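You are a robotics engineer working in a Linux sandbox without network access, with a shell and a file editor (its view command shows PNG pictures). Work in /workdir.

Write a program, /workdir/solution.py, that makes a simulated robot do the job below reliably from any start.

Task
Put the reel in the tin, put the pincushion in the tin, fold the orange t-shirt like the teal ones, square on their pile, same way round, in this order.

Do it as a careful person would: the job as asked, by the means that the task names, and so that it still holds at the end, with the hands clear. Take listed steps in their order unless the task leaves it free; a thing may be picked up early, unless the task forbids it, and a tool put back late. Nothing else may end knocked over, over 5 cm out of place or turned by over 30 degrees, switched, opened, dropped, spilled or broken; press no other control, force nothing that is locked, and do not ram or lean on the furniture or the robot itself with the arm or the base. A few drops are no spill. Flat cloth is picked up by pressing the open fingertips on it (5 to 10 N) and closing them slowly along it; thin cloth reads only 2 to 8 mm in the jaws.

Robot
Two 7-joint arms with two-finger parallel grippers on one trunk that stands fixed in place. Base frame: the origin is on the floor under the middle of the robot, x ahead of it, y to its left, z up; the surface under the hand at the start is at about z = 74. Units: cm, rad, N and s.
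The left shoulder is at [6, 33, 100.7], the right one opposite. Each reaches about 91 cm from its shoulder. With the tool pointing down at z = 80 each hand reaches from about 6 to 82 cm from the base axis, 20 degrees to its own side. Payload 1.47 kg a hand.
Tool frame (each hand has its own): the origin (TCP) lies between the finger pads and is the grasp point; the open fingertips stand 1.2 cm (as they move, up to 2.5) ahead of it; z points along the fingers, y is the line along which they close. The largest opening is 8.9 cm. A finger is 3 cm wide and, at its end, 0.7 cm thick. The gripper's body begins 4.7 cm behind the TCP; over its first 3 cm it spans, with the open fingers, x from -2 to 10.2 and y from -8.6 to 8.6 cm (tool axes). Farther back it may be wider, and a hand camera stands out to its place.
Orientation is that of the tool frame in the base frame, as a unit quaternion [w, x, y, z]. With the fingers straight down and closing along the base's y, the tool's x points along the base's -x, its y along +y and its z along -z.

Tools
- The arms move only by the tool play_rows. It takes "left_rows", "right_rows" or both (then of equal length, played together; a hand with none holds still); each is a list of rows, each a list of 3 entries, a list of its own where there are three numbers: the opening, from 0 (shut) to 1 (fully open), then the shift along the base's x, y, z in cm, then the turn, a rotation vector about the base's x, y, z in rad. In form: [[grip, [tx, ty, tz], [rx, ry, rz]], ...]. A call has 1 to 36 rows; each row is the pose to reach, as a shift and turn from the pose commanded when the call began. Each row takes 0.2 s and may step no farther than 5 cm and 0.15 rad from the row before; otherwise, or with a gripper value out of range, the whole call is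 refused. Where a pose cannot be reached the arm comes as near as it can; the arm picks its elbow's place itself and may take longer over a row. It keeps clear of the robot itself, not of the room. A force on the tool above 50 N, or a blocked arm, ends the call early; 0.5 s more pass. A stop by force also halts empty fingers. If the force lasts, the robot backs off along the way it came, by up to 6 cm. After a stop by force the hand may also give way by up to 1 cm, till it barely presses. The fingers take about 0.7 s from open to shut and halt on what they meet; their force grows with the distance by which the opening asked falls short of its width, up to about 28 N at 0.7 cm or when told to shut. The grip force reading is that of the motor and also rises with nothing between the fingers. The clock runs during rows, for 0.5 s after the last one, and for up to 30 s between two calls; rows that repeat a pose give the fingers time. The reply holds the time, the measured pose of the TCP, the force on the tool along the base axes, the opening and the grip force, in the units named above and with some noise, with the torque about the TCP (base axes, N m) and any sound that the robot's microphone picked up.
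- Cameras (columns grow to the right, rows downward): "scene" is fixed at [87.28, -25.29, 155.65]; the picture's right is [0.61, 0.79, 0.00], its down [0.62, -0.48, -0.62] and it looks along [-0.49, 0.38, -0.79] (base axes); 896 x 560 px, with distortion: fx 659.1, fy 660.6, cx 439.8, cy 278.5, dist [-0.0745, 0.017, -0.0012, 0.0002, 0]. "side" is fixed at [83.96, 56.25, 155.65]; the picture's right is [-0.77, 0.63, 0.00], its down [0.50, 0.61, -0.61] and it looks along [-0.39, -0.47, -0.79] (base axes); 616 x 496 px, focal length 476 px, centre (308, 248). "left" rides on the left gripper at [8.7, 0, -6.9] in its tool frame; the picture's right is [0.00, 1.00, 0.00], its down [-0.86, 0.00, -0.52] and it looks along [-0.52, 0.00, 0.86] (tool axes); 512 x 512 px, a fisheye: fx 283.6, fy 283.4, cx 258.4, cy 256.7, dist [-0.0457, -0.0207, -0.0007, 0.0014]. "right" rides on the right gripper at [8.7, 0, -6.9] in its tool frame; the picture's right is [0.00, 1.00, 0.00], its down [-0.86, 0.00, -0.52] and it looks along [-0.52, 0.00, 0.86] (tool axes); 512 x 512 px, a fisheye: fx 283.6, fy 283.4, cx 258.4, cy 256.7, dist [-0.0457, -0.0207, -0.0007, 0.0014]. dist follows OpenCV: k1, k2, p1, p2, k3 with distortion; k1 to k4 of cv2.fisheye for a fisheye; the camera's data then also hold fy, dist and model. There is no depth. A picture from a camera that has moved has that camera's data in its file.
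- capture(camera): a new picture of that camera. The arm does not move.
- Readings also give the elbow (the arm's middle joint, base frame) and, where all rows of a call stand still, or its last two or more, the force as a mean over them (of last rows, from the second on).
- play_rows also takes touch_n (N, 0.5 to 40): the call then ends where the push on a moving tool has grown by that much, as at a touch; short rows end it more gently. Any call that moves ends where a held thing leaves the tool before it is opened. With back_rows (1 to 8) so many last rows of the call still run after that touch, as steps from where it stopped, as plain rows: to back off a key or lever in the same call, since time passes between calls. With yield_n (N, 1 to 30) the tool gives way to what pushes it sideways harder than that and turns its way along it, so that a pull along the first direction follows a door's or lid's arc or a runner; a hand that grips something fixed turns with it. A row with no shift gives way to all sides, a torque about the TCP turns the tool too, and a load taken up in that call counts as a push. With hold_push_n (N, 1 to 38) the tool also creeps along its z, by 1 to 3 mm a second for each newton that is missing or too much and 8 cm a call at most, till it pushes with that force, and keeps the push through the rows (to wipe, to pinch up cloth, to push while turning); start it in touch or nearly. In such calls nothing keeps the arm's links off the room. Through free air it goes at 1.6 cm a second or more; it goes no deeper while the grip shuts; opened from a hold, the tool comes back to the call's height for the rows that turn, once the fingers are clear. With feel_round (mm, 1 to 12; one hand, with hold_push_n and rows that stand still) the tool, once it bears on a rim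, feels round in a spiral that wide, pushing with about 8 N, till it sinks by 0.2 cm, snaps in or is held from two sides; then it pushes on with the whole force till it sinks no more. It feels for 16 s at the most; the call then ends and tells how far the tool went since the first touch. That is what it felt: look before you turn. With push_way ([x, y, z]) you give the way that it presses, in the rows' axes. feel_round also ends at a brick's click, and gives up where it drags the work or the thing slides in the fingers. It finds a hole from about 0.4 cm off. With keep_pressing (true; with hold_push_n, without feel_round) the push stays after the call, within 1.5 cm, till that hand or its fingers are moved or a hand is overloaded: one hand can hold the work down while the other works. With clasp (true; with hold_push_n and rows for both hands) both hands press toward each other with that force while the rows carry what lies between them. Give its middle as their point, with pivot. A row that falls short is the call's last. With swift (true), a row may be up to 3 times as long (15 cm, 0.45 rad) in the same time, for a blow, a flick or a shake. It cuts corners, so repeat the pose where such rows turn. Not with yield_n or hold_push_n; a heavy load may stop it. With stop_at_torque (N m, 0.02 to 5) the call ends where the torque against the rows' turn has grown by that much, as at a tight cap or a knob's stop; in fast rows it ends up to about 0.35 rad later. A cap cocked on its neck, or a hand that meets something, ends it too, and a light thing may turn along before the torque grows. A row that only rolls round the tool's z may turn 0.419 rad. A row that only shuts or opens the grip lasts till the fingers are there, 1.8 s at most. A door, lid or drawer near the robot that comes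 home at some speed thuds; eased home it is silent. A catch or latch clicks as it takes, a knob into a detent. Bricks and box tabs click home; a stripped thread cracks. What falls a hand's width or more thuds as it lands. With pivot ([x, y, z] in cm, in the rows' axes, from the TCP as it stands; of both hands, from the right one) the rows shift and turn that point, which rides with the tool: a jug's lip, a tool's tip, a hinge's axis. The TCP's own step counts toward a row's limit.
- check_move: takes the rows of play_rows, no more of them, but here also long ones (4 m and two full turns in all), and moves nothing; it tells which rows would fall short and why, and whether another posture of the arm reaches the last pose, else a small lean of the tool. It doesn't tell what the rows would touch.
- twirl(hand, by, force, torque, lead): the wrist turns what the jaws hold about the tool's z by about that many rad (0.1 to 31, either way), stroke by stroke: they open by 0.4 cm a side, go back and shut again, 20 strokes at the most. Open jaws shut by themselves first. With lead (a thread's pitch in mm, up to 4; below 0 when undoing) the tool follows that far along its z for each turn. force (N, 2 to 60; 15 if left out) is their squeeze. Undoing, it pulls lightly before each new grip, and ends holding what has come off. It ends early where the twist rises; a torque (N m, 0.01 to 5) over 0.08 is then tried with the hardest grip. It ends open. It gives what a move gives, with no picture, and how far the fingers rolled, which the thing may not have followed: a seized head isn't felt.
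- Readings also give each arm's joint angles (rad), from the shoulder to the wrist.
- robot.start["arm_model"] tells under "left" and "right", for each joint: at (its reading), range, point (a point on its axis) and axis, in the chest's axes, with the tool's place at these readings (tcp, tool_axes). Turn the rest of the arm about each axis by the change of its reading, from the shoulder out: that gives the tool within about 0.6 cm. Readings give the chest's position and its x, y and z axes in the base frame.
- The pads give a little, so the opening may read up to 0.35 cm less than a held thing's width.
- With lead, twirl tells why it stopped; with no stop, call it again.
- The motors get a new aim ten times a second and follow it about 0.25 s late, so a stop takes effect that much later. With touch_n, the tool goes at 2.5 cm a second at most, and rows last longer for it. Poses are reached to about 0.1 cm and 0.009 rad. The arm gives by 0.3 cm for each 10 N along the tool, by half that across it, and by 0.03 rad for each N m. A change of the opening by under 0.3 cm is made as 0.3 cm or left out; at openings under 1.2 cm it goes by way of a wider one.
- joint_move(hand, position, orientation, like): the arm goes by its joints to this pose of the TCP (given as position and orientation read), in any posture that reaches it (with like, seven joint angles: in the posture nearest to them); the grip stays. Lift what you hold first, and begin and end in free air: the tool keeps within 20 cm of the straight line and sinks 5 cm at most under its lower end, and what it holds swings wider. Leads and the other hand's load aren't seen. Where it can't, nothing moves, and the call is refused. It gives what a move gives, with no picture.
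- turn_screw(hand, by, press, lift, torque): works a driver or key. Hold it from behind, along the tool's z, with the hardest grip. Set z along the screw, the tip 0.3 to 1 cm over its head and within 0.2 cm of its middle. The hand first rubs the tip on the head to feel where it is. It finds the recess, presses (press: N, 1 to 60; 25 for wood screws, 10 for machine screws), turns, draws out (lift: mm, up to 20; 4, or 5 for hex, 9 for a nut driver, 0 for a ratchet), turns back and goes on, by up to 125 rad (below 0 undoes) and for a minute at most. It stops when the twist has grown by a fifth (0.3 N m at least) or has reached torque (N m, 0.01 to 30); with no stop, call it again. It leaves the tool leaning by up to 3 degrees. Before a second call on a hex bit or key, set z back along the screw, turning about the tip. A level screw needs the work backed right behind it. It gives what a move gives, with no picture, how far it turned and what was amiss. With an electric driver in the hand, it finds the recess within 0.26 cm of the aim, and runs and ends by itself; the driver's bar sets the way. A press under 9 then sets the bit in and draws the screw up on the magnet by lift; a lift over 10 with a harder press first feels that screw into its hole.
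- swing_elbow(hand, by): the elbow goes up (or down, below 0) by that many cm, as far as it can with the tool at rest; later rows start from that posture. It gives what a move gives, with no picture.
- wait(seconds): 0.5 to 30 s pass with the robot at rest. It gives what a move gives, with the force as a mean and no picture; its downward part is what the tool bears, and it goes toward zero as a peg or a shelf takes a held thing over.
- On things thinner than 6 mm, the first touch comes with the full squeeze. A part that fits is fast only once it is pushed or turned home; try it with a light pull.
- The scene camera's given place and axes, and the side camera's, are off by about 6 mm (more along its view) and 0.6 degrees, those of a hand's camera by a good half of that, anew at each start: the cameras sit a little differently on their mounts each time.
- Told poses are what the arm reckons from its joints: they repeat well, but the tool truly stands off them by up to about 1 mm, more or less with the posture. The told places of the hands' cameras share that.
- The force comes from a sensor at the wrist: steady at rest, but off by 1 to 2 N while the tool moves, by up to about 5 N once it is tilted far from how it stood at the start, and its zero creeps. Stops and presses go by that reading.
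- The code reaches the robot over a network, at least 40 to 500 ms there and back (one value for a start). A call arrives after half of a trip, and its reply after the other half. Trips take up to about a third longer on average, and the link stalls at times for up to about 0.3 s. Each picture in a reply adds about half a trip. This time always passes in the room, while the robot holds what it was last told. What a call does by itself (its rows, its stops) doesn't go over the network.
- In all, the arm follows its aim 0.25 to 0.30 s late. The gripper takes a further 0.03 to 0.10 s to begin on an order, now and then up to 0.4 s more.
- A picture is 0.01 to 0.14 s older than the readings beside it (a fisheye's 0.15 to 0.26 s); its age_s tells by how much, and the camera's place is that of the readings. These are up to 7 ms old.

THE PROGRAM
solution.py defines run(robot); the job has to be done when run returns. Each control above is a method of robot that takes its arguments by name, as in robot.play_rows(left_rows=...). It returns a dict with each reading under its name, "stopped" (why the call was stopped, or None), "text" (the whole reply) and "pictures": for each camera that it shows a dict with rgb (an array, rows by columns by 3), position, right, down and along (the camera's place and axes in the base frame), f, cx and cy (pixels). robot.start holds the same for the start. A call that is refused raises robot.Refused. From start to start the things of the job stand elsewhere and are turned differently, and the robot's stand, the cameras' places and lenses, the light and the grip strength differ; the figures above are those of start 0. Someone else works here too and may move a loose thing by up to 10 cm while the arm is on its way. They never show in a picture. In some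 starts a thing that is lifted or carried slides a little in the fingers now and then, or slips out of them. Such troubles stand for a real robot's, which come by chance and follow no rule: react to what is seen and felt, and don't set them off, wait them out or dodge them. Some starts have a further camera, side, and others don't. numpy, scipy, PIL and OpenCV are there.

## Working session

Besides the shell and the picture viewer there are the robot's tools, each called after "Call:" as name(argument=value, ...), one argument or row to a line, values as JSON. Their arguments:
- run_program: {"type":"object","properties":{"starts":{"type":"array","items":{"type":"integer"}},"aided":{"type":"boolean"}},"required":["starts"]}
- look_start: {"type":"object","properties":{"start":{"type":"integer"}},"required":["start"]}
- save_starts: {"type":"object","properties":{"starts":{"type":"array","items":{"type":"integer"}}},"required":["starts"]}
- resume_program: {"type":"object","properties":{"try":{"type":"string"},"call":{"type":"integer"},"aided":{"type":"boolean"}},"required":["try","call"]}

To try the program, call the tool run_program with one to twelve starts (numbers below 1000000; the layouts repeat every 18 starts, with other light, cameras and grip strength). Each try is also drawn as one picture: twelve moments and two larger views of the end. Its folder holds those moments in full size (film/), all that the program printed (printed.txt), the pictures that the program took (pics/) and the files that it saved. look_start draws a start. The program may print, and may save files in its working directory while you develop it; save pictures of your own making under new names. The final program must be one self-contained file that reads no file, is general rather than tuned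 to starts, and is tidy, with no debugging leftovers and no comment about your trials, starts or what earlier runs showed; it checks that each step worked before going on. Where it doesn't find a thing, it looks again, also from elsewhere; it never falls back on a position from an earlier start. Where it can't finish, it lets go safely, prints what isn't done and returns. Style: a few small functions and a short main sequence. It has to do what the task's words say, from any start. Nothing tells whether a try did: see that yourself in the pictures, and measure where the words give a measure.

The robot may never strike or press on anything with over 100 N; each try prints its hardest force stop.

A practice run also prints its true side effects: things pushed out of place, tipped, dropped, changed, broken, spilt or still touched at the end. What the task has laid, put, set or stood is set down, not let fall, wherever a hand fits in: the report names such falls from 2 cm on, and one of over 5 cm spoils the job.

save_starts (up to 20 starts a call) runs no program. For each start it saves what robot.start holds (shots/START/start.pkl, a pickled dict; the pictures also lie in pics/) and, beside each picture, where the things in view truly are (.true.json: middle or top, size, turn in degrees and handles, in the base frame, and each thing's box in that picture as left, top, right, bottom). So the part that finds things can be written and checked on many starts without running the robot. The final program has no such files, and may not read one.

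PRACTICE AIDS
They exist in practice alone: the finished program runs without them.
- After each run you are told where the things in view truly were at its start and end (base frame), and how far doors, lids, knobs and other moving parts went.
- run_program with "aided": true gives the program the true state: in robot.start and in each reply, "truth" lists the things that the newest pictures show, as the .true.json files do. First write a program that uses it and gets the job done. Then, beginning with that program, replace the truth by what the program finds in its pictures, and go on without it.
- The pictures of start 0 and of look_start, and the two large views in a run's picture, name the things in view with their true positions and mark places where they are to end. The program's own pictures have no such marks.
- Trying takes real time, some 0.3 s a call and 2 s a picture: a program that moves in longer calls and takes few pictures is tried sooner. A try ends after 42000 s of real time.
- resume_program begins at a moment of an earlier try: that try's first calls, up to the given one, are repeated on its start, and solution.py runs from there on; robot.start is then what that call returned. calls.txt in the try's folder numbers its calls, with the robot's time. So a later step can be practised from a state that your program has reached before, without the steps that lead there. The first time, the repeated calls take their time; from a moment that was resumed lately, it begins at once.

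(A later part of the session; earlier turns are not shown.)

```bash
cd /workdir && cat src/b_vision.py src/c_tin.py
```

```text
# ---------------------------------------------------------------- seeing

HUES = {'orange': (12, 34, .4), 'red': (-15, 11, .42), 'blue': (205, 245, .33), 'teal': (145, 194, .25),
        'yellow': (36, 70, .25)}     # from, to, least saturation


def project(picture, points):
    """Pixel columns and rows of points, and whether the camera has a free view of them."""
    axes = np.array([picture['right'], picture['down'], picture['along']], 'f4')
    x, y, z = np.moveaxis((points - np.array(picture['position'])).astype('f4') @ axes.T, -1, 0)
    k = picture.get('dist', np.zeros(5))
    if picture.get('model') == 'fisheye':
        r = np.hypot(x, y) + 1e-6
        theta = np.arctan2(r, z)
        scale = theta * np.polyval([*k[3::-1], 1], theta ** 2) / r
        u, v = x * scale, y * scale
        between_fingers = (np.abs(u) < .29) & (v < .5) & ((picture.get('jaws') or 0) > 8.5)
        free = (theta < 1.) & ((v < .06) | between_fingers)
    else:
        u, v = x / np.maximum(z, 1), y / np.maximum(z, 1)
        r2 = np.minimum(u * u + v * v, 2)
        scale = np.polyval([k[4], k[1], k[0], 1], r2)
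        u, v, free = u * scale, v * scale, (z > 1) & (r2 < 1.2)
    u, v = u * picture['f'] + picture['cx'], v * picture.get('fy', picture['f']) + picture['cy']
    height, width = picture['rgb'].shape[:2]
    return u.astype('f4'), v.astype('f4'), free & (u > 1) & (v > 1) & (u < width - 2) & (v < height - 2)


class Map:
    """A picture redrawn to scale on a square of a plane, level unless other axes are given."""

    def __init__(self, picture, middle, half, cell, rows=(1, 0, 0), columns=(0, 1, 0)):
        self.cell, self.axes = cell, np.array([rows, columns], float)
        self.origin = middle - half * self.axes.sum(0)
        size = int(2 * half / cell) + 1
        self.points = self.spot(np.moveaxis(np.indices((size, size)), 0, -1))
        u, v, self.seen = project(picture, self.points)
        self.rgb = cv2.remap(picture['rgb'], u, v, cv2.INTER_LINEAR)
        hsv = cv2.cvtColor(cv2.blur(self.rgb.astype('f4') / 255, (2, 2)), cv2.COLOR_RGB2HSV)
        self.hue, self.saturation, self.value = (hsv[..., 0] + 30) % 360 - 30, hsv[..., 1], hsv[..., 2]

    def spot(self, index):
        return self.origin + np.asarray(index) @ self.axes * self.cell

    def colour(self, name):
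        low, high, strength = HUES[name]
        return (self.hue > low) & (self.hue < high) & (self.saturation > strength) & (self.value > .1) & self.seen

    def morph(self, mask, operation, width):
        size = int(width / self.cell) | 1
        disc = cv2.getStructuringElement(cv2.MORPH_ELLIPSE, (size, size))
        return cv2.morphologyEx(mask.astype('u1'), operation, disc) > 0

    def area(self, mask):
        return mask.sum() * self.cell ** 2

    def blobs(self, mask, least, most=np.inf):
        """The filled patches of a mask with an area in the given range, largest first."""
        labels, _ = ndimage.label(ndimage.binary_fill_holes(mask))
        areas = np.bincount(labels.ravel()) * self.cell ** 2
        return [labels == i for i in np.argsort(-areas) if i and least < areas[i] < most]

    def whole(self, mask):
        """Whether a patch lies entirely within what was seen."""
        rim = ndimage.binary_dilation(mask, iterations=2)
        return self.seen[rim].all() and not (rim[[0, -1]].any() or rim[:, [0, -1]].any())

    def box(self, mask):
        """Middle, long direction, length and width of the smallest rectangle round a patch."""
        middle, (a, b), turn = cv2.minAreaRect(np.argwhere(mask).astype('f4'))
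        turn = np.radians(turn if a >= b else turn + 90)
        return Thing(self.spot(middle), np.array([np.cos(turn), np.sin(turn)]) @ self.axes,
                     (max(a, b) + .5) * self.cell, (min(a, b) + .5) * self.cell)


class Thing:
    """A rectangle on the table."""

    def __init__(self, middle, way, length, width):
        self.middle, self.way, self.length, self.width = middle, way, length, width

    def distance(self, points):
        """How far points lie outside the rectangle (below 0: inside)."""
        offset = points - self.middle
        along = np.abs(offset @ self.way) - self.length / 2
        side = np.abs(offset @ across(self.way)) - self.width / 2
        return np.hypot(np.maximum(along, 0), np.maximum(side, 0)) + np.minimum(np.maximum(along, side), 0)

    def outline(self):
        grid = np.linspace(-.5, .5, 5)
        return np.array([self.middle + a * self.length * self.way + b * self.width * across(self.way)
                         for a in grid for b in grid if .5 in (abs(a), abs(b))])


def brightness_steps(picture):
    """Places in the table's plane where bright meets dark, each with the way to the dark side."""
    view = Map(picture, np.array([50, -15, TABLE]), 80, .5)
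    slope = np.stack(np.gradient(cv2.GaussianBlur(np.log(view.value + .03), (0, 0), 1.5)), -1)
    steep = np.linalg.norm(slope, axis=-1)
    strong = ndimage.binary_erosion(view.seen, iterations=5) & (steep > .035) & ~view.morph(
        view.saturation > .4, cv2.MORPH_DILATE, 4)
    return np.hstack([view.points[strong][:, :2], -slope[strong] / steep[strong][:, None]])


def longest_step(steps, way):
    """The weight and the place along way of the longest straight step that gets darker that way."""
    votes, places = np.histogram(steps[steps[:, 2:] @ way[:2] > .97, :2] @ way[:2], np.arange(28, 70, .5))
    votes = ndimage.gaussian_filter1d(votes.astype(float), 2)
    return votes.max(), places[votes.argmax()] + .25


class Table:
    """The table's near edge: the longest straight step from bright floor to dark top."""

    def __init__(self, pictures):
        steps = np.concatenate([brightness_steps(picture) for picture in pictures])
        ways = [turned([1, 0, 0], degrees) for degrees in np.arange(-65, 65.1, .5)]
        self.inward = max(ways, key=lambda way: longest_step(steps, way)[0])
        self.left = across(self.inward)
        weight, self.near = longest_step(steps, self.inward)
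        if not weight:
            raise Failed("the table's edge was not found")

    def free_to_right(self, picture, p):
        """How far to the right of the teal pile at p the dark top is seen to go on."""
        view = Map(picture, self.spot(p @ self.left - 28, 30), 28, .5, rows=-self.left, columns=self.inward)
        least = view.rgb.min(-1)
        band = view.seen & (self.depth(view.points) < 32) & ~view.morph(view.colour('teal'), cv2.MORPH_DILATE, 3)
        dark = band & (least < 1.3 * np.median(least[:32][band[:32]]))
        return 12 + view.cell * np.argmax(np.r_[dark.sum(1) <= .7 * band.sum(1), True][24:])

    def depth(self, points):
        return points @ self.inward - self.near

    def spot(self, sideways, depth, height=0.):
        return self.left * sideways + self.inward * (self.near + depth) + UP * (TABLE + height)

    def covers(self, points):
        return (self.depth(points) > -2) & (self.depth(points) < 66)


def see_small(view, on_table, colour):
    """The reel (orange, with pale ends) or the pincushion (red, on a pale base)."""
    coloured = view.colour(colour) & on_table
    if colour == 'red':
        found = view.blobs(view.morph(coloured, cv2.MORPH_OPEN, 1.2), 5, 30)
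    else:
        least = view.rgb.min(-1)
        pale = (least > 1.35 * np.median(least[on_table & view.seen])) & on_table
        shirt = view.morph(view.morph(coloured, cv2.MORPH_CLOSE, .6), cv2.MORPH_OPEN, 5)
        coloured &= ~view.morph(shirt, cv2.MORPH_DILATE, 1)
        pale &= view.morph(coloured, cv2.MORPH_DILATE, 2)
        found = view.blobs(view.morph(view.morph(coloured | pale, cv2.MORPH_CLOSE, .6), cv2.MORPH_OPEN, 1.6), 5, 30)
        found = [b for b in found if view.area(b & pale) > .35 and view.area(b & coloured) > 2]
        found.sort(key=lambda b: -view.area(b & pale))
    return next((view.box(b) for b in found if view.whole(b)), None)


def see_tin(view, on_table):
    mask = view.morph(view.colour('blue') & on_table, cv2.MORPH_CLOSE, 1.5)
    found = view.blobs(view.morph(mask, cv2.MORPH_OPEN, .8), 90, 280)
    return next((view.box(b) for b in found if view.whole(b)), None)


def see_pile(view, on_table):
    """The teal pile, with its direction toward the collar."""
    found = view.blobs(view.morph(view.colour('teal') & on_table, cv2.MORPH_OPEN, 2), 250, 800)
    if not found or not view.whole(found[0]):
        return None
    pile = view.box(found[0])
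    shade = np.log(view.value + .03)
    marks = np.abs(ndimage.gaussian_filter(shade, .3 / view.cell) - ndimage.gaussian_filter(shade, 1. / view.cell))
    ends = [Thing(pile.middle + sign * 5.5 * pile.way, pile.way, 6, 11).distance(view.points) < 0 for sign in (1, -1)]
    if marks[ends[1]].mean() > marks[ends[0]].mean():
        pile.way = -pile.way
    return pile


def see_shirt(view, on_table, colours=('orange',)):
    """The largest patch of cloth in the given colours, or None."""
    mask = view.morph(np.any([view.colour(name) for name in colours], axis=0) & on_table, cv2.MORPH_CLOSE, .8)
    found = view.blobs(view.morph(mask, cv2.MORPH_OPEN, .8), 120)
    return found[0] if found else None


def see_heap(view, on_table):
    mask = see_shirt(view, on_table)
    return view.box(mask) if mask is not None and view.whole(mask) else None


SEEN_AT = {'reel': 1.6, 'pincushion': 2.2, 'tin': 3.2, 'pile': 4., 'shirt': 1.}    # height of each outline


def see(name, picture, table, near=None):
    """Find a thing in a picture, near a given place or anywhere on the table; None if it isn't there."""
    z = TABLE + SEEN_AT[name]
    if near is None:
        view = Map(picture, at(picture['position'], z), 55, .25)
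    else:
        view = Map(picture, at(near, z), 34 if name in ('pile', 'shirt') else 22, .15)
    on_table = table.covers(view.points) & view.seen
    if not on_table.any():
        return None
    if name in ('reel', 'pincushion'):
        return see_small(view, on_table, 'orange' if name == 'reel' else 'red')
    return {'tin': see_tin, 'pile': see_pile, 'shirt': see_heap}[name](view, on_table)


# ---------------------------------------------------------------- looking round

def overlook(hand, target, height):
    """A pose from which the hand's camera sees the target from about that far above."""
    way = outward(hand, target)
    for tilt in range(8, 71, 2) if gap(target, SHOULDER[hand]) > 53 else range(8, -25, -2):
        z, sight = lean(way, tilt), lean(way, tilt - 8)
        eye = at(target, TABLE) - sight * height
        p = eye - 8.7 * wrist_axes(hand, eye, z)[:, 0] + 6.9 * z
        cramp = max(0, 33 - wrist(hand, p, z) @ way)
        p += way * cramp
        if cramp < 1 and np.linalg.norm(wrist(hand, p, z)) < REACH:
            break
    return p, rolled(hand, p, z, 0)


class Scene:
    """What is known of the table and where the things were last seen."""

    def __init__(self, rig):
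        self.rig, self.last, self.picture = rig, {}, None
        pictures = [rig.picture(h, fresh=False) for h in HANDS]
        rig.unwind()
        pictures = [rig.picture(h) for h in HANDS] + pictures
        self.table = Table(pictures)
        for name in SEEN_AT:
            self.last[name] = next(filter(None, (see(name, p, self.table) for p in pictures)), None)

    def view(self, target, height, hand=None):
        """A picture of the target from above, taken by the given hand or else the nearer one."""
        hand = hand or nearest_hand(target)
        aim = {hand: overlook(hand, target, height)}
        if not self.rig.reach(aim):
            self.rig.reach(aim)
        self.picture = self.rig.picture(hand)
        return self.picture

    def find(self, name, hand=None):
        """Look closely at a thing where it was last seen; if it isn't there, search the table."""
        height = 40 if name in ('pile', 'shirt') else 30
        hands = [hand] if hand else HANDS
        lookouts = [(h, SHOULDER[h] + far * np.array([np.cos(a), np.sin(a), 0]))
                    for far in (60, 76) for a in (0, -.8, .6) for h in hands if a * SIDE[h] < .5 or h == 'right']
        for lookout in [None] + lookouts:
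            if lookout:
                self.last[name] = see(name, self.view(lookout[1], 46, lookout[0]), self.table) or self.last[name]
            for _ in range(3):
                guess = self.last[name]
                if guess is None:
                    break
                self.last[name] = thing = see(name, self.view(guess.middle, height, hand), self.table, guess.middle)
                if thing and gap(thing.middle, guess.middle) < 5:
                    return thing
        raise Failed(f'the {name} was not found')


# ---------------------------------------------------------------- reel and pincushion

def standing(p, turn, clearance):
    """The TCP's place when the pads' ends are at p and the fingertips clear the table by so much."""
    z = turn.apply(UP)
    return at(p - 1.2 * z, TABLE + clearance - TIPS * z[2] + 1.5 * np.hypot(z[0], z[1]))


def tilt_of(turn):
    return np.degrees(np.arccos(np.clip(-turn.apply(UP)[2], -1, 1)))


def grips(name, thing, hand, picture):
    """Ways to take a thing as (orientation, width), those with free room and little lean first."""
    view = Map(picture, thing.middle, 9, .2)
    clutter = (view.saturation > .35) & (thing.distance(view.points) > .8)
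    if name == 'reel':
        ways = [(across(thing.way), 3., 0), (thing.way, 4.4, 12)]
    else:
        ways = [(Rot.from_rotvec(UP * a).apply(across(outward(hand, thing.middle))), 4.2, 5 * abs(a))
                for a in np.linspace(-1.5, 1.5, 9)]
    rated = []
    for closing, width, dislike in ways:
        turn = upright(hand, at(thing.middle, TABLE + 6), closing)
        if turn is not None:
            fingers = Thing(thing.middle, closing, width + 5, 3.6).distance(view.points) < 0
            rated.append((dislike + tilt_of(turn) + 8 * view.area(clutter & fingers), turn, width))
    return [r[1:] for r in sorted(rated, key=lambda r: r[0])]


def holds(rig, hand, width):
    return abs(rig.opening(hand) - width) < 1.6


def pick(rig, scene, name, hand):
    """Take the reel or the pincushion; returns its width in the jaws and the tool's lean, or None."""
    thing = scene.find(name, hand)
    ways = grips(name, thing, hand, rig.picture(hand))
    if not ways:
        return None
    turn, width = ways[0]
    p = standing(thing.middle, turn, .4)
    rig.reach({hand: (p + 7 * UP, turn, width + 2.2)})
    again = see(name, rig.picture(hand), scene.table, thing.middle)
    if again and gap(again.middle, thing.middle) > 1.5:
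        scene.last[name] = again
        return None
    rig.move({hand: (p, turn, None)}, step=2, touch_n=6)
    if rig.place(hand)[2] < p[2] + .8:
        rig.move({hand: (None, None, 0, 2)})
    if rig.jaws[hand] or not holds(rig, hand, width):
        rig.move({hand: [(None, None, width + 2.2), (p + 10 * UP, None, None)]})
        return None
    rig.move({hand: (p + 10 * UP, None, None)}, step=2.5)
    return width, tilt_of(turn)


def set_down(rig, hand, spot, turn, floor, width):
    """Lower what the hand holds until it stands on the floor at spot, let go and rise."""
    p = standing(spot, turn, floor + .4)
    rig.reach({hand: (p + 8 * UP, turn)})
    if holds(rig, hand, width):
        rig.move({hand: (p + 3.5 * UP, turn, None)}, step=2.5)
        rig.move({hand: (p - .3 * UP, turn, None)}, step=1, touch_n=3)
        rig.move({hand: [(None, None, width + 1.4, 3), (p + 10 * UP, None, None)]}, step=2.5)
    rig.move({hand: (None, None, OPEN)})


def free_spot(scene, hand):
    """A clear place on the table that both hands reach, for passing a thing on."""
    spots = np.array([scene.table.spot(s, d) for s in range(-50, 51, 2) for d in range(6, 30, 2)])
    room = np.min([t.distance(spots) for t in scene.last.values() if t], axis=0)
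    far = [max(gap(p, SHOULDER[OTHER[hand]]), gap(p, SHOULDER[hand])) for p in spots]
    return spots[np.argmin(far + 10 * np.maximum(7 - room, 0))]


def slot(scene, name, tin):
    """The place in the tin for a thing: in the half that the other thing leaves free."""
    other = scene.last['reel' if name == 'pincushion' else 'pincushion']
    inside = other and tin.distance(other.middle) < 0
    halves = [tin.middle + sign * 2.9 * tin.way for sign in (1, -1)]
    return max(halves, key=lambda p: gap(p, other.middle) if inside else -np.linalg.norm(p[:2]))


def put_in_tin(rig, scene, name):
    for _ in range(8):
        tin = scene.find('tin')
        thing = scene.find(name)
        if tin.distance(thing.middle) < -1:
            return
        hand = nearest_hand(thing.middle, tin.middle)
        passing = max(gap(t.middle, SHOULDER[hand]) for t in (thing, tin)) > 78
        hand = nearest_hand(thing.middle) if passing else hand
        passing = passing and hand != nearest_hand(tin.middle)
        held = pick(rig, scene, name, hand)
        if not held:
            rig.move({hand: (None, None, OPEN)})
            continue
        width, tilt = held
        if passing:
            spot = free_spot(scene, hand)
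            closings, floor = [across(outward(hand, spot))], 0
        else:
            tin = scene.find('tin', hand)
            spot, closings, floor = slot(scene, name, tin), [across(tin.way), tin.way], .4
        turns = [upright(hand, at(spot, TABLE + 8), c, tilt) for c in closings]
        turn = min((t for t in turns if t is not None), key=lambda t: tilt_of(t) // 12)
        set_down(rig, hand, spot, turn, floor, width)
        scene.last[name] = Thing(spot, tin.way, 4, 4)
    raise Failed(f'the {name} could not be put in the tin')
```

```bash
cd /workdir && cat src/d_shape.py src/z_main.py src/dbg.py
```

```text
# ---------------------------------------------------------------- the shirt's shape

# halves of outlines, as (how far from the hem, how far from the middle line)
FLAT = np.array([(0, 15.2), (10, 15.8), (25.5, 16.2), (25, 20), (32.5, 24.5), (39, 16), (43, 8), (44.2, 5), (43, 2.5)])
LANE = np.array([(-4, 12), (-1, 18), (21, 18), (23, 19.5), (30, 25.5), (42, 25.5), (49, 12)])    # room for folding
WIDE_LANE = np.array([(-1, 18), (13, 18), (15, 23.5), (35, 25.5), (50, 25.5)])    # room for the first lay
HEM_DEPTH = 46.     # how far from the table's edge the hem lies for folding
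PILE_HEIGHT = 4.2


class Frame:
    """A place on the table with a direction; for the flat shirt, the middle of its hem and the way to its collar."""

    def __init__(self, origin, way):
        self.origin, self.way, self.left = at(origin, TABLE), level(way), across(way)

    def spot(self, along, side=0):
        return self.origin + along * self.way + side * self.left

    def local(self, points):
        return (points - self.origin) @ np.array([self.way, self.left]).T

    def moved(self, along):
        return Frame(self.spot(along), self.way)

    def reversed(self):
        return Frame(self.origin, -self.way)

    def toward(self, other, share):
        return Frame(self.origin + (other.origin - self.origin) * share, turned(self.way, angle(self.way, other.way) * share))

    def near(self, other, distance, degrees):
        return gap(self.origin, other.origin) < distance and abs(angle(self.way, other.way)) < degrees

    def box(self, length=23., width=19.):
        return Thing(self.origin, self.way, length, width)


def outside(half, points):
    """How far points (along, side) lie outside the outline that has the given half."""
    outline = np.concatenate([half, half[::-1] * (1, -1)]).astype('f4')
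    return -np.array([cv2.pointPolygonTest(outline, (float(a), float(b)), True) for a, b in points])


def fit(half, rim, frame):
    """The frame near the given one in which the outline fits the rim's points best."""
    def moved(x):
        way = turned(frame.way, 3 * x[2])
        return Frame(frame.spot(20) + at(x, 0) - 20 * way, way)

    x = np.ones(3) * .1
    for scale in (2., .5):
        x = least_squares(lambda x: outside(half, moved(x - 10).local(rim)), x + 10, loss='cauchy', f_scale=scale,
                          diff_step=.01, max_nfev=15).x - 10
    return moved(x)


def settle(frame, lacks):
    """The frame near the given one that leaves little of the lacks, which are lengths that count above 0."""
    def moved(x):
        return Frame(frame.origin + at(x, 0), turned(frame.way, 5 * x[2]))

    return moved(least_squares(lambda x: np.r_[.08 * (x - 20), np.maximum(lacks(moved(x - 20)), 0)], np.full(3, 20.),
                               diff_step=.01, max_nfev=25).x - 20)


def rectangle(cloth, way):
    """The rectangle that fits the cloth's hull, with its direction near the given one."""
    frame = Frame(cloth.mean(0), way)
    hull = cv2.convexHull(frame.local(cloth).astype('f4'))[:, 0]
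    edges = (np.roll(hull, -1, 0) - hull) @ [1, 1j]
    frame = Frame(frame.origin, turned(way, np.angle(np.abs(edges) @ np.exp(4j * np.angle(edges)), deg=True) / 4))
    m = cv2.moments(cv2.convexHull(frame.local(cloth).astype('f4')))
    return Thing(frame.spot(m['m10'] / m['m00'], m['m01'] / m['m00']), frame.way,
                 np.sqrt(12 * m['mu20'] / m['m00']), np.sqrt(12 * m['mu02'] / m['m00']))


def extent(frame, cloth, direction, offset, band=.8):
    """How far the cloth reaches along a direction from the frame's origin, on the line at offset to its left."""
    q = Frame(frame.origin, direction).local(cloth)
    return q[np.abs(q[:, 1] - offset) < band, 0].max(initial=-np.inf)


def look_at_cloth(scene, target, height=48, lift=.4, colours=('orange',)):
    """Points of the cloth that lies so far above the table, and of its free rim."""
    view = Map(scene.view(target, height), at(target, TABLE + lift), 44, .2)
    depth = scene.table.depth(view.points)
    mask = see_shirt(view, (depth > -3) & (depth < 66) & (scene.last['tin'].distance(view.points) > 0), colours)
    if mask is None:
        raise Failed('the cloth is not where it was left')
    scene.last['pile' if 'teal' in colours else 'shirt'] = view.box(mask)
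    rim = mask & ~ndimage.binary_erosion(mask) & ndimage.binary_erosion(view.seen, iterations=3) & (depth > 1)
    return view.points[mask], view.points[rim][::3]


def see_folded(scene, frame, lift, colours):
    """The frame at the middle of folded cloth that lies about at the given frame, and the cloth's points."""
    for _ in range(3):
        cloth, _ = look_at_cloth(scene, frame.origin, 40, lift, colours)
        box, guess = rectangle(cloth, frame.way), frame
        frame = Frame(box.middle, box.way)
        if gap(frame.origin, guess.origin) < 7:
            break
    return frame, cloth


# ---------------------------------------------------------------- making room

def radius(p):
    return min(gap(p, SHOULDER[hand]) for hand in HANDS)


def stretch(frame, along, apart):
    """How far the farther hand is from its shoulder when both hold the shirt so far from its hem and so far apart."""
    return max(gap(frame.spot(along, -SIDE[hand] * apart / 2), SHOULDER[hand]) for hand in HANDS)


def room(frame, half, thing):
    return outside(half, frame.local(thing.outline())).min()


def space(a, b):
    """The gap between two rectangles (below 0: they overlap)."""
    ways = np.array([a.way, across(a.way), b.way, across(b.way)]).T
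    a, b = a.outline() @ ways, b.outline() @ ways
    return max((a.min(0) - b.max(0)).max(), (b.min(0) - a.max(0)).max())


def press(rig, hand, p, force):
    """Lower a hand onto what lies at p or a little below, until it presses with about that force."""
    free = rig.force(hand)[2]
    rig.move({hand: (p + 2 * UP, None, None)})
    rig.move({hand: (p - .6 * UP, None, None)}, step=.5, touch_n=3)
    for _ in range(6):
        missing = force - rig.force(hand)[2] + free
        if abs(missing) < 1.5:
            break
        rig.move({hand: (rig.place(hand) - np.clip(missing / 15, -.3, .4) * UP, None, None)})


def slide(rig, here, there, top=0., force=5.):
    """Press the open fingertips on cloth at one frame's origin and slide it along to the other frame."""
    hand = nearest_hand(here.origin, there.origin)
    far = max(here, there, key=lambda frame: gap(frame.origin, SHOULDER[hand]))
    camera = angle(far.way, outward(hand, far.origin))

    def pose(frame, clearance):
        p, turn, _ = touching(hand, frame.origin, clearance, turned(frame.way, camera))
        return p + 1.2 * turn.apply(UP), turn, OPEN

    rig.reach({hand: pose(here, top + 7)})
    low = pose(here, top)[0]
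    press(rig, hand, low, force)
    top += rig.place(hand)[2] - low[2]
    count = 2 + int(gap(here.origin, there.origin) / 6 + abs(angle(here.way, there.way)) / 25)
    rig.move({hand: [pose(here.toward(there, share), top) for share in np.linspace(0, 1, count)]}, step=2)
    rig.move({hand: (rig.place(hand) + 6 * UP, None, None)})


class Pile:
    """The teal pile, which is slid about as a whole, also with the shirt on it."""

    def __init__(self, rig, scene):
        self.rig, self.scene, self.loaded = rig, scene, False
        found = scene.find('pile')
        self.frame, self.cloth = Frame(found.middle, found.way), None
        self.home = self.look()

    def look(self):
        colours = ('teal', 'orange') if self.loaded else ('teal',)
        self.frame, self.cloth = see_folded(self.scene, self.frame, PILE_HEIGHT + self.loaded, colours)
        return self.frame

    def slide_to(self, goal, distance, degrees):
        """Returns whether the pile got so near the goal; a firm press keeps its layers from slipping on each other."""
        for _ in range(3):
            if self.look().near(goal, distance, degrees):
                return True
            slide(self.rig, self.frame, goal, PILE_HEIGHT + .7 * self.loaded, 12 if self.loaded else 7)
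            self.frame = goal
        return self.look().near(goal, distance, degrees)

    def go_home(self):
        """Slide the pile back, sparing it the last few degrees of the turn; returns whether it got there."""
        spared = np.clip(angle(self.home.way, self.frame.way), -6, 6)
        return self.slide_to(Frame(self.home.origin, turned(self.home.way, spared)), 2.8, 14)


def shortfall(lane):
    """By how much the hands fall short of laying the hem at the lane's end and folding it there."""
    return next((short for short in np.arange(0, 35, .5)
                 if stretch(lane, 2 + short, 26) < 85.5 and radius(lane.spot(2 + short)) < 87), 35)


def choose_lanes(scene):
    """Where the shirt is first laid, hem away from the robot, and where it is then laid flat for folding.

    Both are the same unless one hand hardly reaches onto the table; then the second runs along the table's edge.
    """
    table, tin, pile = scene.table, scene.last['tin'], scene.last['pile']

    def cost(frame, effort):
        return 9 * max(2 - room(frame, LANE, pile), 0) + .25 * max(1 - room(frame, WIDE_LANE, tin), 0) + effort

    start = pile.middle @ table.left
    first = min((Frame(table.spot(start + s, HEM_DEPTH), -table.inward) for s in range(15, 60)),
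                key=lambda f: cost(f, .3 * stretch(f, 7, 26) + 3 * max(stretch(f, 25, 44) - 86, 0)))
    if min(shortfall(first), shortfall(Frame(table.spot(0, HEM_DEPTH), first.way))) < 14:
        return first, first
    way = -table.left * SIDE[OTHER[nearest_hand(first.origin)]]
    return first, min((Frame(table.spot(start + s, d), way) for s in range(45, 75) for d in range(20, 27)),
                      key=lambda f: cost(f, 3 * max(stretch(f, 2, 26) - 83, stretch(f, 43, 26) - 88, 0)
                                         - table.depth(f.origin) + .6 * f.origin @ way))


def slide_tin(rig, scene, goal):
    """Take the tin by its rim and slide it to the goal."""
    tin = scene.last['tin']
    hand, shift = nearest_hand(tin.middle, goal), at(goal - tin.middle, 0)
    walls = [(tin.middle + sign * (size / 2 - .4) * normal, normal, dislike) for sign in (1, -1)
             for normal, size, dislike in ((across(tin.way), tin.width, 0), (tin.way, tin.length, 25))]
    rated = []
    for p, normal, dislike in walls:
        turn = upright(hand, at(max(p, p + shift, key=lambda p: gap(p, SHOULDER[hand])), TABLE + 8), normal)
        if turn is not None:
            rated.append((dislike + tilt_of(turn), tips_at(p, turn, 1.5), turn))
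    if not rated:
        return
    _, p, turn = min(rated, key=lambda r: r[0])
    rig.reach({hand: (p + 7 * UP, turn, 2.6)})
    rig.move({hand: (p + 3 * UP, None, None)})
    rig.move({hand: (p, None, None)}, step=1.5, touch_n=6)
    if rig.place(hand)[2] < p[2] + .8:
        rig.move({hand: [(None, None, 0), (p + shift, None, None), (None, None, 2.6)]}, step=1.5)
    rig.move({hand: (rig.place(hand) + 8 * UP, None, None)}, step=2.5)
    tin.middle = tin.middle + shift


def make_room(rig, scene, pile):
    """Slide the pile and the tin aside where they keep the hands from the shirt; returns the lanes."""
    def clearance(shift):
        moved = Thing(tin.middle + shift, tin.way, tin.length, tin.width)
        return min(room(first, WIDE_LANE, moved), room(lane, LANE, moved))

    table, (first, lane) = scene.table, choose_lanes(scene)
    aside = first.origin @ table.left
    if first is lane and aside > 12:
        aside = min(aside, table.free_to_right(scene.view(pile.frame.origin, 40), pile.frame.origin) - 11.5)
        if aside > 3:
            pile.slide_to(Frame(pile.frame.origin - aside * table.left, table.inward), 3, 12)
            first, lane = choose_lanes(scene)
    for _ in range(3):
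        tin = scene.find('tin')
        if clearance(0) > 0:
            break
        shifts = [table.left * s + table.inward * d for s in range(22) for d in range(-14, 17, 2)
                  if d >= min(0, 11 - table.depth(tin.middle))]
        slide_tin(rig, scene, tin.middle + min(shifts, key=lambda s: np.linalg.norm(s) + 9 * max(1.2 - clearance(s), 0)
                                               + max(radius(tin.middle + s) - 74, 0)))
    return first, lane


def return_tin(rig, scene, home):
    """Returns whether the tin is back in its place."""
    for _ in range(4):
        if gap(scene.find('tin').middle, home) < 1.5:
            return True
        slide_tin(rig, scene, home)
    return False


# ---------------------------------------------------------------- the job

def put_down(rig, scene):
    """Lower whatever the hands hold onto the table, open them and lift them clear."""
    for hand in HANDS:
        if not rig.jaws[hand] and rig.opening(hand) > .06:
            camera = rig.turn(hand).apply([1, 0, 0]) + 1e-3 * outward(hand, rig.place(hand))
            spot = free_spot(scene, hand) if rig.place(hand)[2] > TABLE + 14 else rig.place(hand)
            rig.move({hand: [carrying(hand, spot, height, camera) for height in (max(rig.place(hand)[2] - TABLE, 9), 9)]})
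            rig.move({hand: carrying(hand, spot, .5, camera)}, step=1.5, touch_n=4)
            let_go(rig, {hand: 0 * UP}, 6)


def fold_onto(rig, scene, pile):
    """Fold the shirt onto the pile, starting afresh once if it gets away; returns whether it lies square."""
    for tries_left in (1, 0):
        try:
            frame, cloth = lay_out(rig, scene, *make_room(rig, scene, pile))
            return put_on_pile(rig, scene, fold(rig, scene, frame, cloth), pile)
        except Failed:
            if pile.loaded or not tries_left:
                raise
            put_down(rig, scene)
            pile.go_home()


def fold_shirt(rig, scene):
    """Fold the shirt onto the pile, and slide back what was moved for it."""
    pile, tin_home = Pile(rig, scene), scene.find('tin').middle
    try:
        square = fold_onto(rig, scene, pile)
    finally:
        put_down(rig, scene)
        back = pile.go_home(), return_tin(rig, scene, tin_home)
    stack = rectangle(pile.cloth, pile.frame.way)
    if not square or stack.length > 25.4 or stack.width > 21.4:
        raise Failed('the shirt does not lie square on the pile')
    if not all(back):
        raise Failed('the pile or the tin is not back in its place')


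def run(robot):
    rig, scene = Rig(robot), None
    to_do = ['put the reel in the tin', 'put the pincushion in the tin', 'fold the shirt onto the pile']
    try:
        scene = Scene(rig)
        for name in ('reel', 'pincushion'):
            put_in_tin(rig, scene, name)
            to_do.pop(0)
        fold_shirt(rig, scene)
        to_do = ['see that the reel and the pincushion are still in the tin']
        for name in ('reel', 'pincushion'):
            put_in_tin(rig, scene, name)
    except (Failed, robot.Refused, ValueError, ArithmeticError) as trouble:
        print(f"Not done: {', '.join(to_do)} ({trouble}).")
        if scene:
            with suppress(Failed, robot.Refused):
                put_down(rig, scene)
    rig.untwist()
    rig.move({hand: rig.rest(hand) for hand in HANDS})

import json, time, pickle
LOG = open('log.txt', 'w'); T0 = time.time()
def log(*a): print(*a, file=LOG, flush=True)
_call = Rig.call
def _logged(self, tool, **a):
    import sys
    r = _call(self, tool, **a); self.n = getattr(self, 'n', 0) + 1; L = self.state
    f = sys._getframe(1); who = []
    while f and len(who) < 3 and f.f_code.co_name != '<module>':
        if f.f_code.co_name not in ('move', 'picture', 'reach', 'view', 'g', '<lambda>'): who.append(f'{f.f_code.co_name}:{f.f_lineno}')
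        f = f.f_back
    if tool == 'capture':
        p = r['pictures'][a['camera']]
        meta = {k: (v.tolist() if hasattr(v, 'tolist') else v) for k, v in p.items() if k != 'rgb'}
        meta['jaws'] = L.get(a['camera'] + '_opening'); meta['who'] = who; meta['truth'] = shirt_truth(self)
        name = f"c{self.n:03d}_{a['camera']}"
        json.dump(meta, open(name + '.json', 'w')); cv2.imwrite(name + '.png', p['rgb'][..., ::-1])
        T = meta['truth']
        log(f'#{self.n} pic', name, who[:2], json.dumps([T['own_corners'], T['neck'], T['lies_open'], T['top_z']]) if T and who[-1][:3] not in ('put', 'fin', '__i', 'pic') else '')
    else:
        hs = [h for h in HANDS if h + '_rows' in a or a.get('hand') == h]
        log(f'#{self.n}', tool[:5], len(a.get('left_rows') or a.get('right_rows') or []), who[:2], 't=%.1f r=%d' % (L['clock'], time.time() - T0),
            *[f"{h[0].upper()}{np.round(self.place(h),1).tolist()} F{np.round(self.force(h),1).tolist()} o={self.opening(h)} e={L[h+'_elbow'][1]:.0f} q={np.round(L[h+'_joint angles'],1).tolist()}".replace(', ', ',') for h in hs])
        extra = [l for l in r['text'].split('\n') if not l.startswith(('left_', 'right_', 'clock', 'chest', 'left joints', 'right joints'))]
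        if extra: log('   TEXT', extra)
    if L['clock'] > LIMIT and tool == 'capture': log('M time'); raise SystemExit
    return r
Rig.call = _logged
def shirt_truth(rig):
    for t in rig.state.get('truth') or []:
        if t['name'] == 'orange t-shirt': return t
S = {}
def r1(x): return str(np.round(x, 1).tolist()).replace(', ', ',')
def hook(name, after=None, before=None):
    f = globals()[name]
    def g(*a, **k):
        if before: before(*a, **k)
        r = f(*a, **k)
        if after:
            try: after(r, *a, **k)
            except Exception as e: log('M hook', name, repr(e))
        return r
    globals()[name] = g
_init = Scene.__init__
def _scene(self, rig): S['rig'] = rig; S['scene'] = self; _init(self, rig)
Scene.__init__ = _scene
def snap(*a, **k): S['rig'].call('capture', camera='scene')
def rel(f): tb = S['scene'].table; return f'(s{f.origin @ tb.left:.1f} d{tb.depth(f.origin):.1f} a{angle(tb.inward, f.way):.0f})'
def tr(frame=None):
    T = shirt_truth(S['rig'])
    if T: P = np.array(T['own_corners'] + [T['neck']]); return r1(P if frame is None else frame.local(P)) + f" z{T['top_z']}"
def teal(frame):
    return [(r1(frame.local(np.array(t['centre']))), round((t['yaw'] + 90 - angle(UP[::-1], frame.way) + 90) % 180 - 90)) for t in S['rig'].state.get('truth') or [] if 'teal' in t['name']]
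def profile(frame, cloth, stations): return ' '.join(r1(half_widths(frame, cloth, s, stations)) for s in (1, -1))
def clock(): return 't%.0f' % S['rig'].state['clock']
_carry = Pair.carry
def _split(self, path, step=3.2):
    r = _carry(self, path, step)
    if len(path) < 3: log('M  leg', r, [S['rig'].opening(h) for h in HANDS])
    return r
Pair.carry = _split
_unwind = Rig.unwind
def _unw(self): log('M unwind', clock()); _unwind(self); log('M unwound', clock(), [r1(self.state[h + '_joint angles']) for h in HANDS])
Rig.unwind = _unw
hook('choose_lanes', lambda r, *a: log('M lanes', clock(), rel(r[0]), rel(r[1]), shortfall(r[1])))
hook('slide_tin', lambda r, *a: log('M tin slid'))
hook('take_flap', lambda r, rig, p, w: log('M flap', r, r1(p), 'o', rig.opening(r[0]), 'S3', r1(shirt_truth(rig)['own_corners'][3]) if shirt_truth(rig) else ''))
hook('lowest_tip', lambda r, rig, top: log('M tip', None if r is None else r1(r), 'S2,h1', r1(shirt_truth(rig)['own_corners'][2:0:-1]) if shirt_truth(rig) else ''))
hook('take_other_sleeve', lambda r, rig, *a: (log('M other', r, rig.opening('left'), rig.opening('right')), snap()))
hook('hem_corners', lambda r, *a: log('M hem', clock(), r and r1(gap(*r.values()))))
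hook('pinch', lambda r, rig, grips, *a: log('M grip', r, [rig.opening(h) for h in grips]))
hook('lies_flat', lambda r, scene, frame, *a: log('M flat', clock(), r, rel(frame), tr(frame)))
hook('aim_at_collar', lambda r, tb, frame, c: log('M aim', r1(angle(frame.way, r.way))))
hook('slide', lambda r, rig, a, b, *c: log('M slide', rel(a), rel(b), c))
hook('press', lambda r, rig, hand, p, f: log('M press', r1(rig.place(hand)[2] - p[2]), r1(rig.force(hand))))
hook('turn_in', lambda r, rig, frame, edge, end, lift: log('M side', r1(frame.local(edge)), r1(frame.local(end))))
hook('see_strip', lambda r, *a: log('M strip', clock(), rel(r[0]), profile(*r, (2, 10, 20, 30, 37)), 'L', r1([extent(*r, r[0].way, s) for s in (6.8, 0, -6.8)]), tr(r[0]) or ''))
hook('fold_across', lambda r, rig, frame, cloth: log('M across', r1(pull_in(frame)), r and rel(r)))
def _folded(r, scene, frame, lift, colours):
    b = rectangle(r[1], r[0].way)
    log('M see', clock(), '+'.join(colours), lift, rel(r[0]), r1([b.length, b.width]), 'ends', r1([extent(*r, s * r[0].way, 0, 9) for s in (-1, 1)]), profile(*r, (-8, 0, 7)),
        teal(r[0]) if lift > 3 else '', tr(r[0]) if 'orange' in colours else '')
hook('see_folded', _folded)
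hook('misfit', lambda r, f, c, u: log('M misfit', r1(r), r1(f.local(c).min(0) - f.local(u).min(0)), r1(f.local(c).max(0) - f.local(u).max(0))))
hook('pick', lambda r, rig, sc, name, hand: log('M pick', name, hand, r))
LIMIT = 540
_run = run
def run(robot):
    try: _run(robot)
    except SystemExit: print('time')
```

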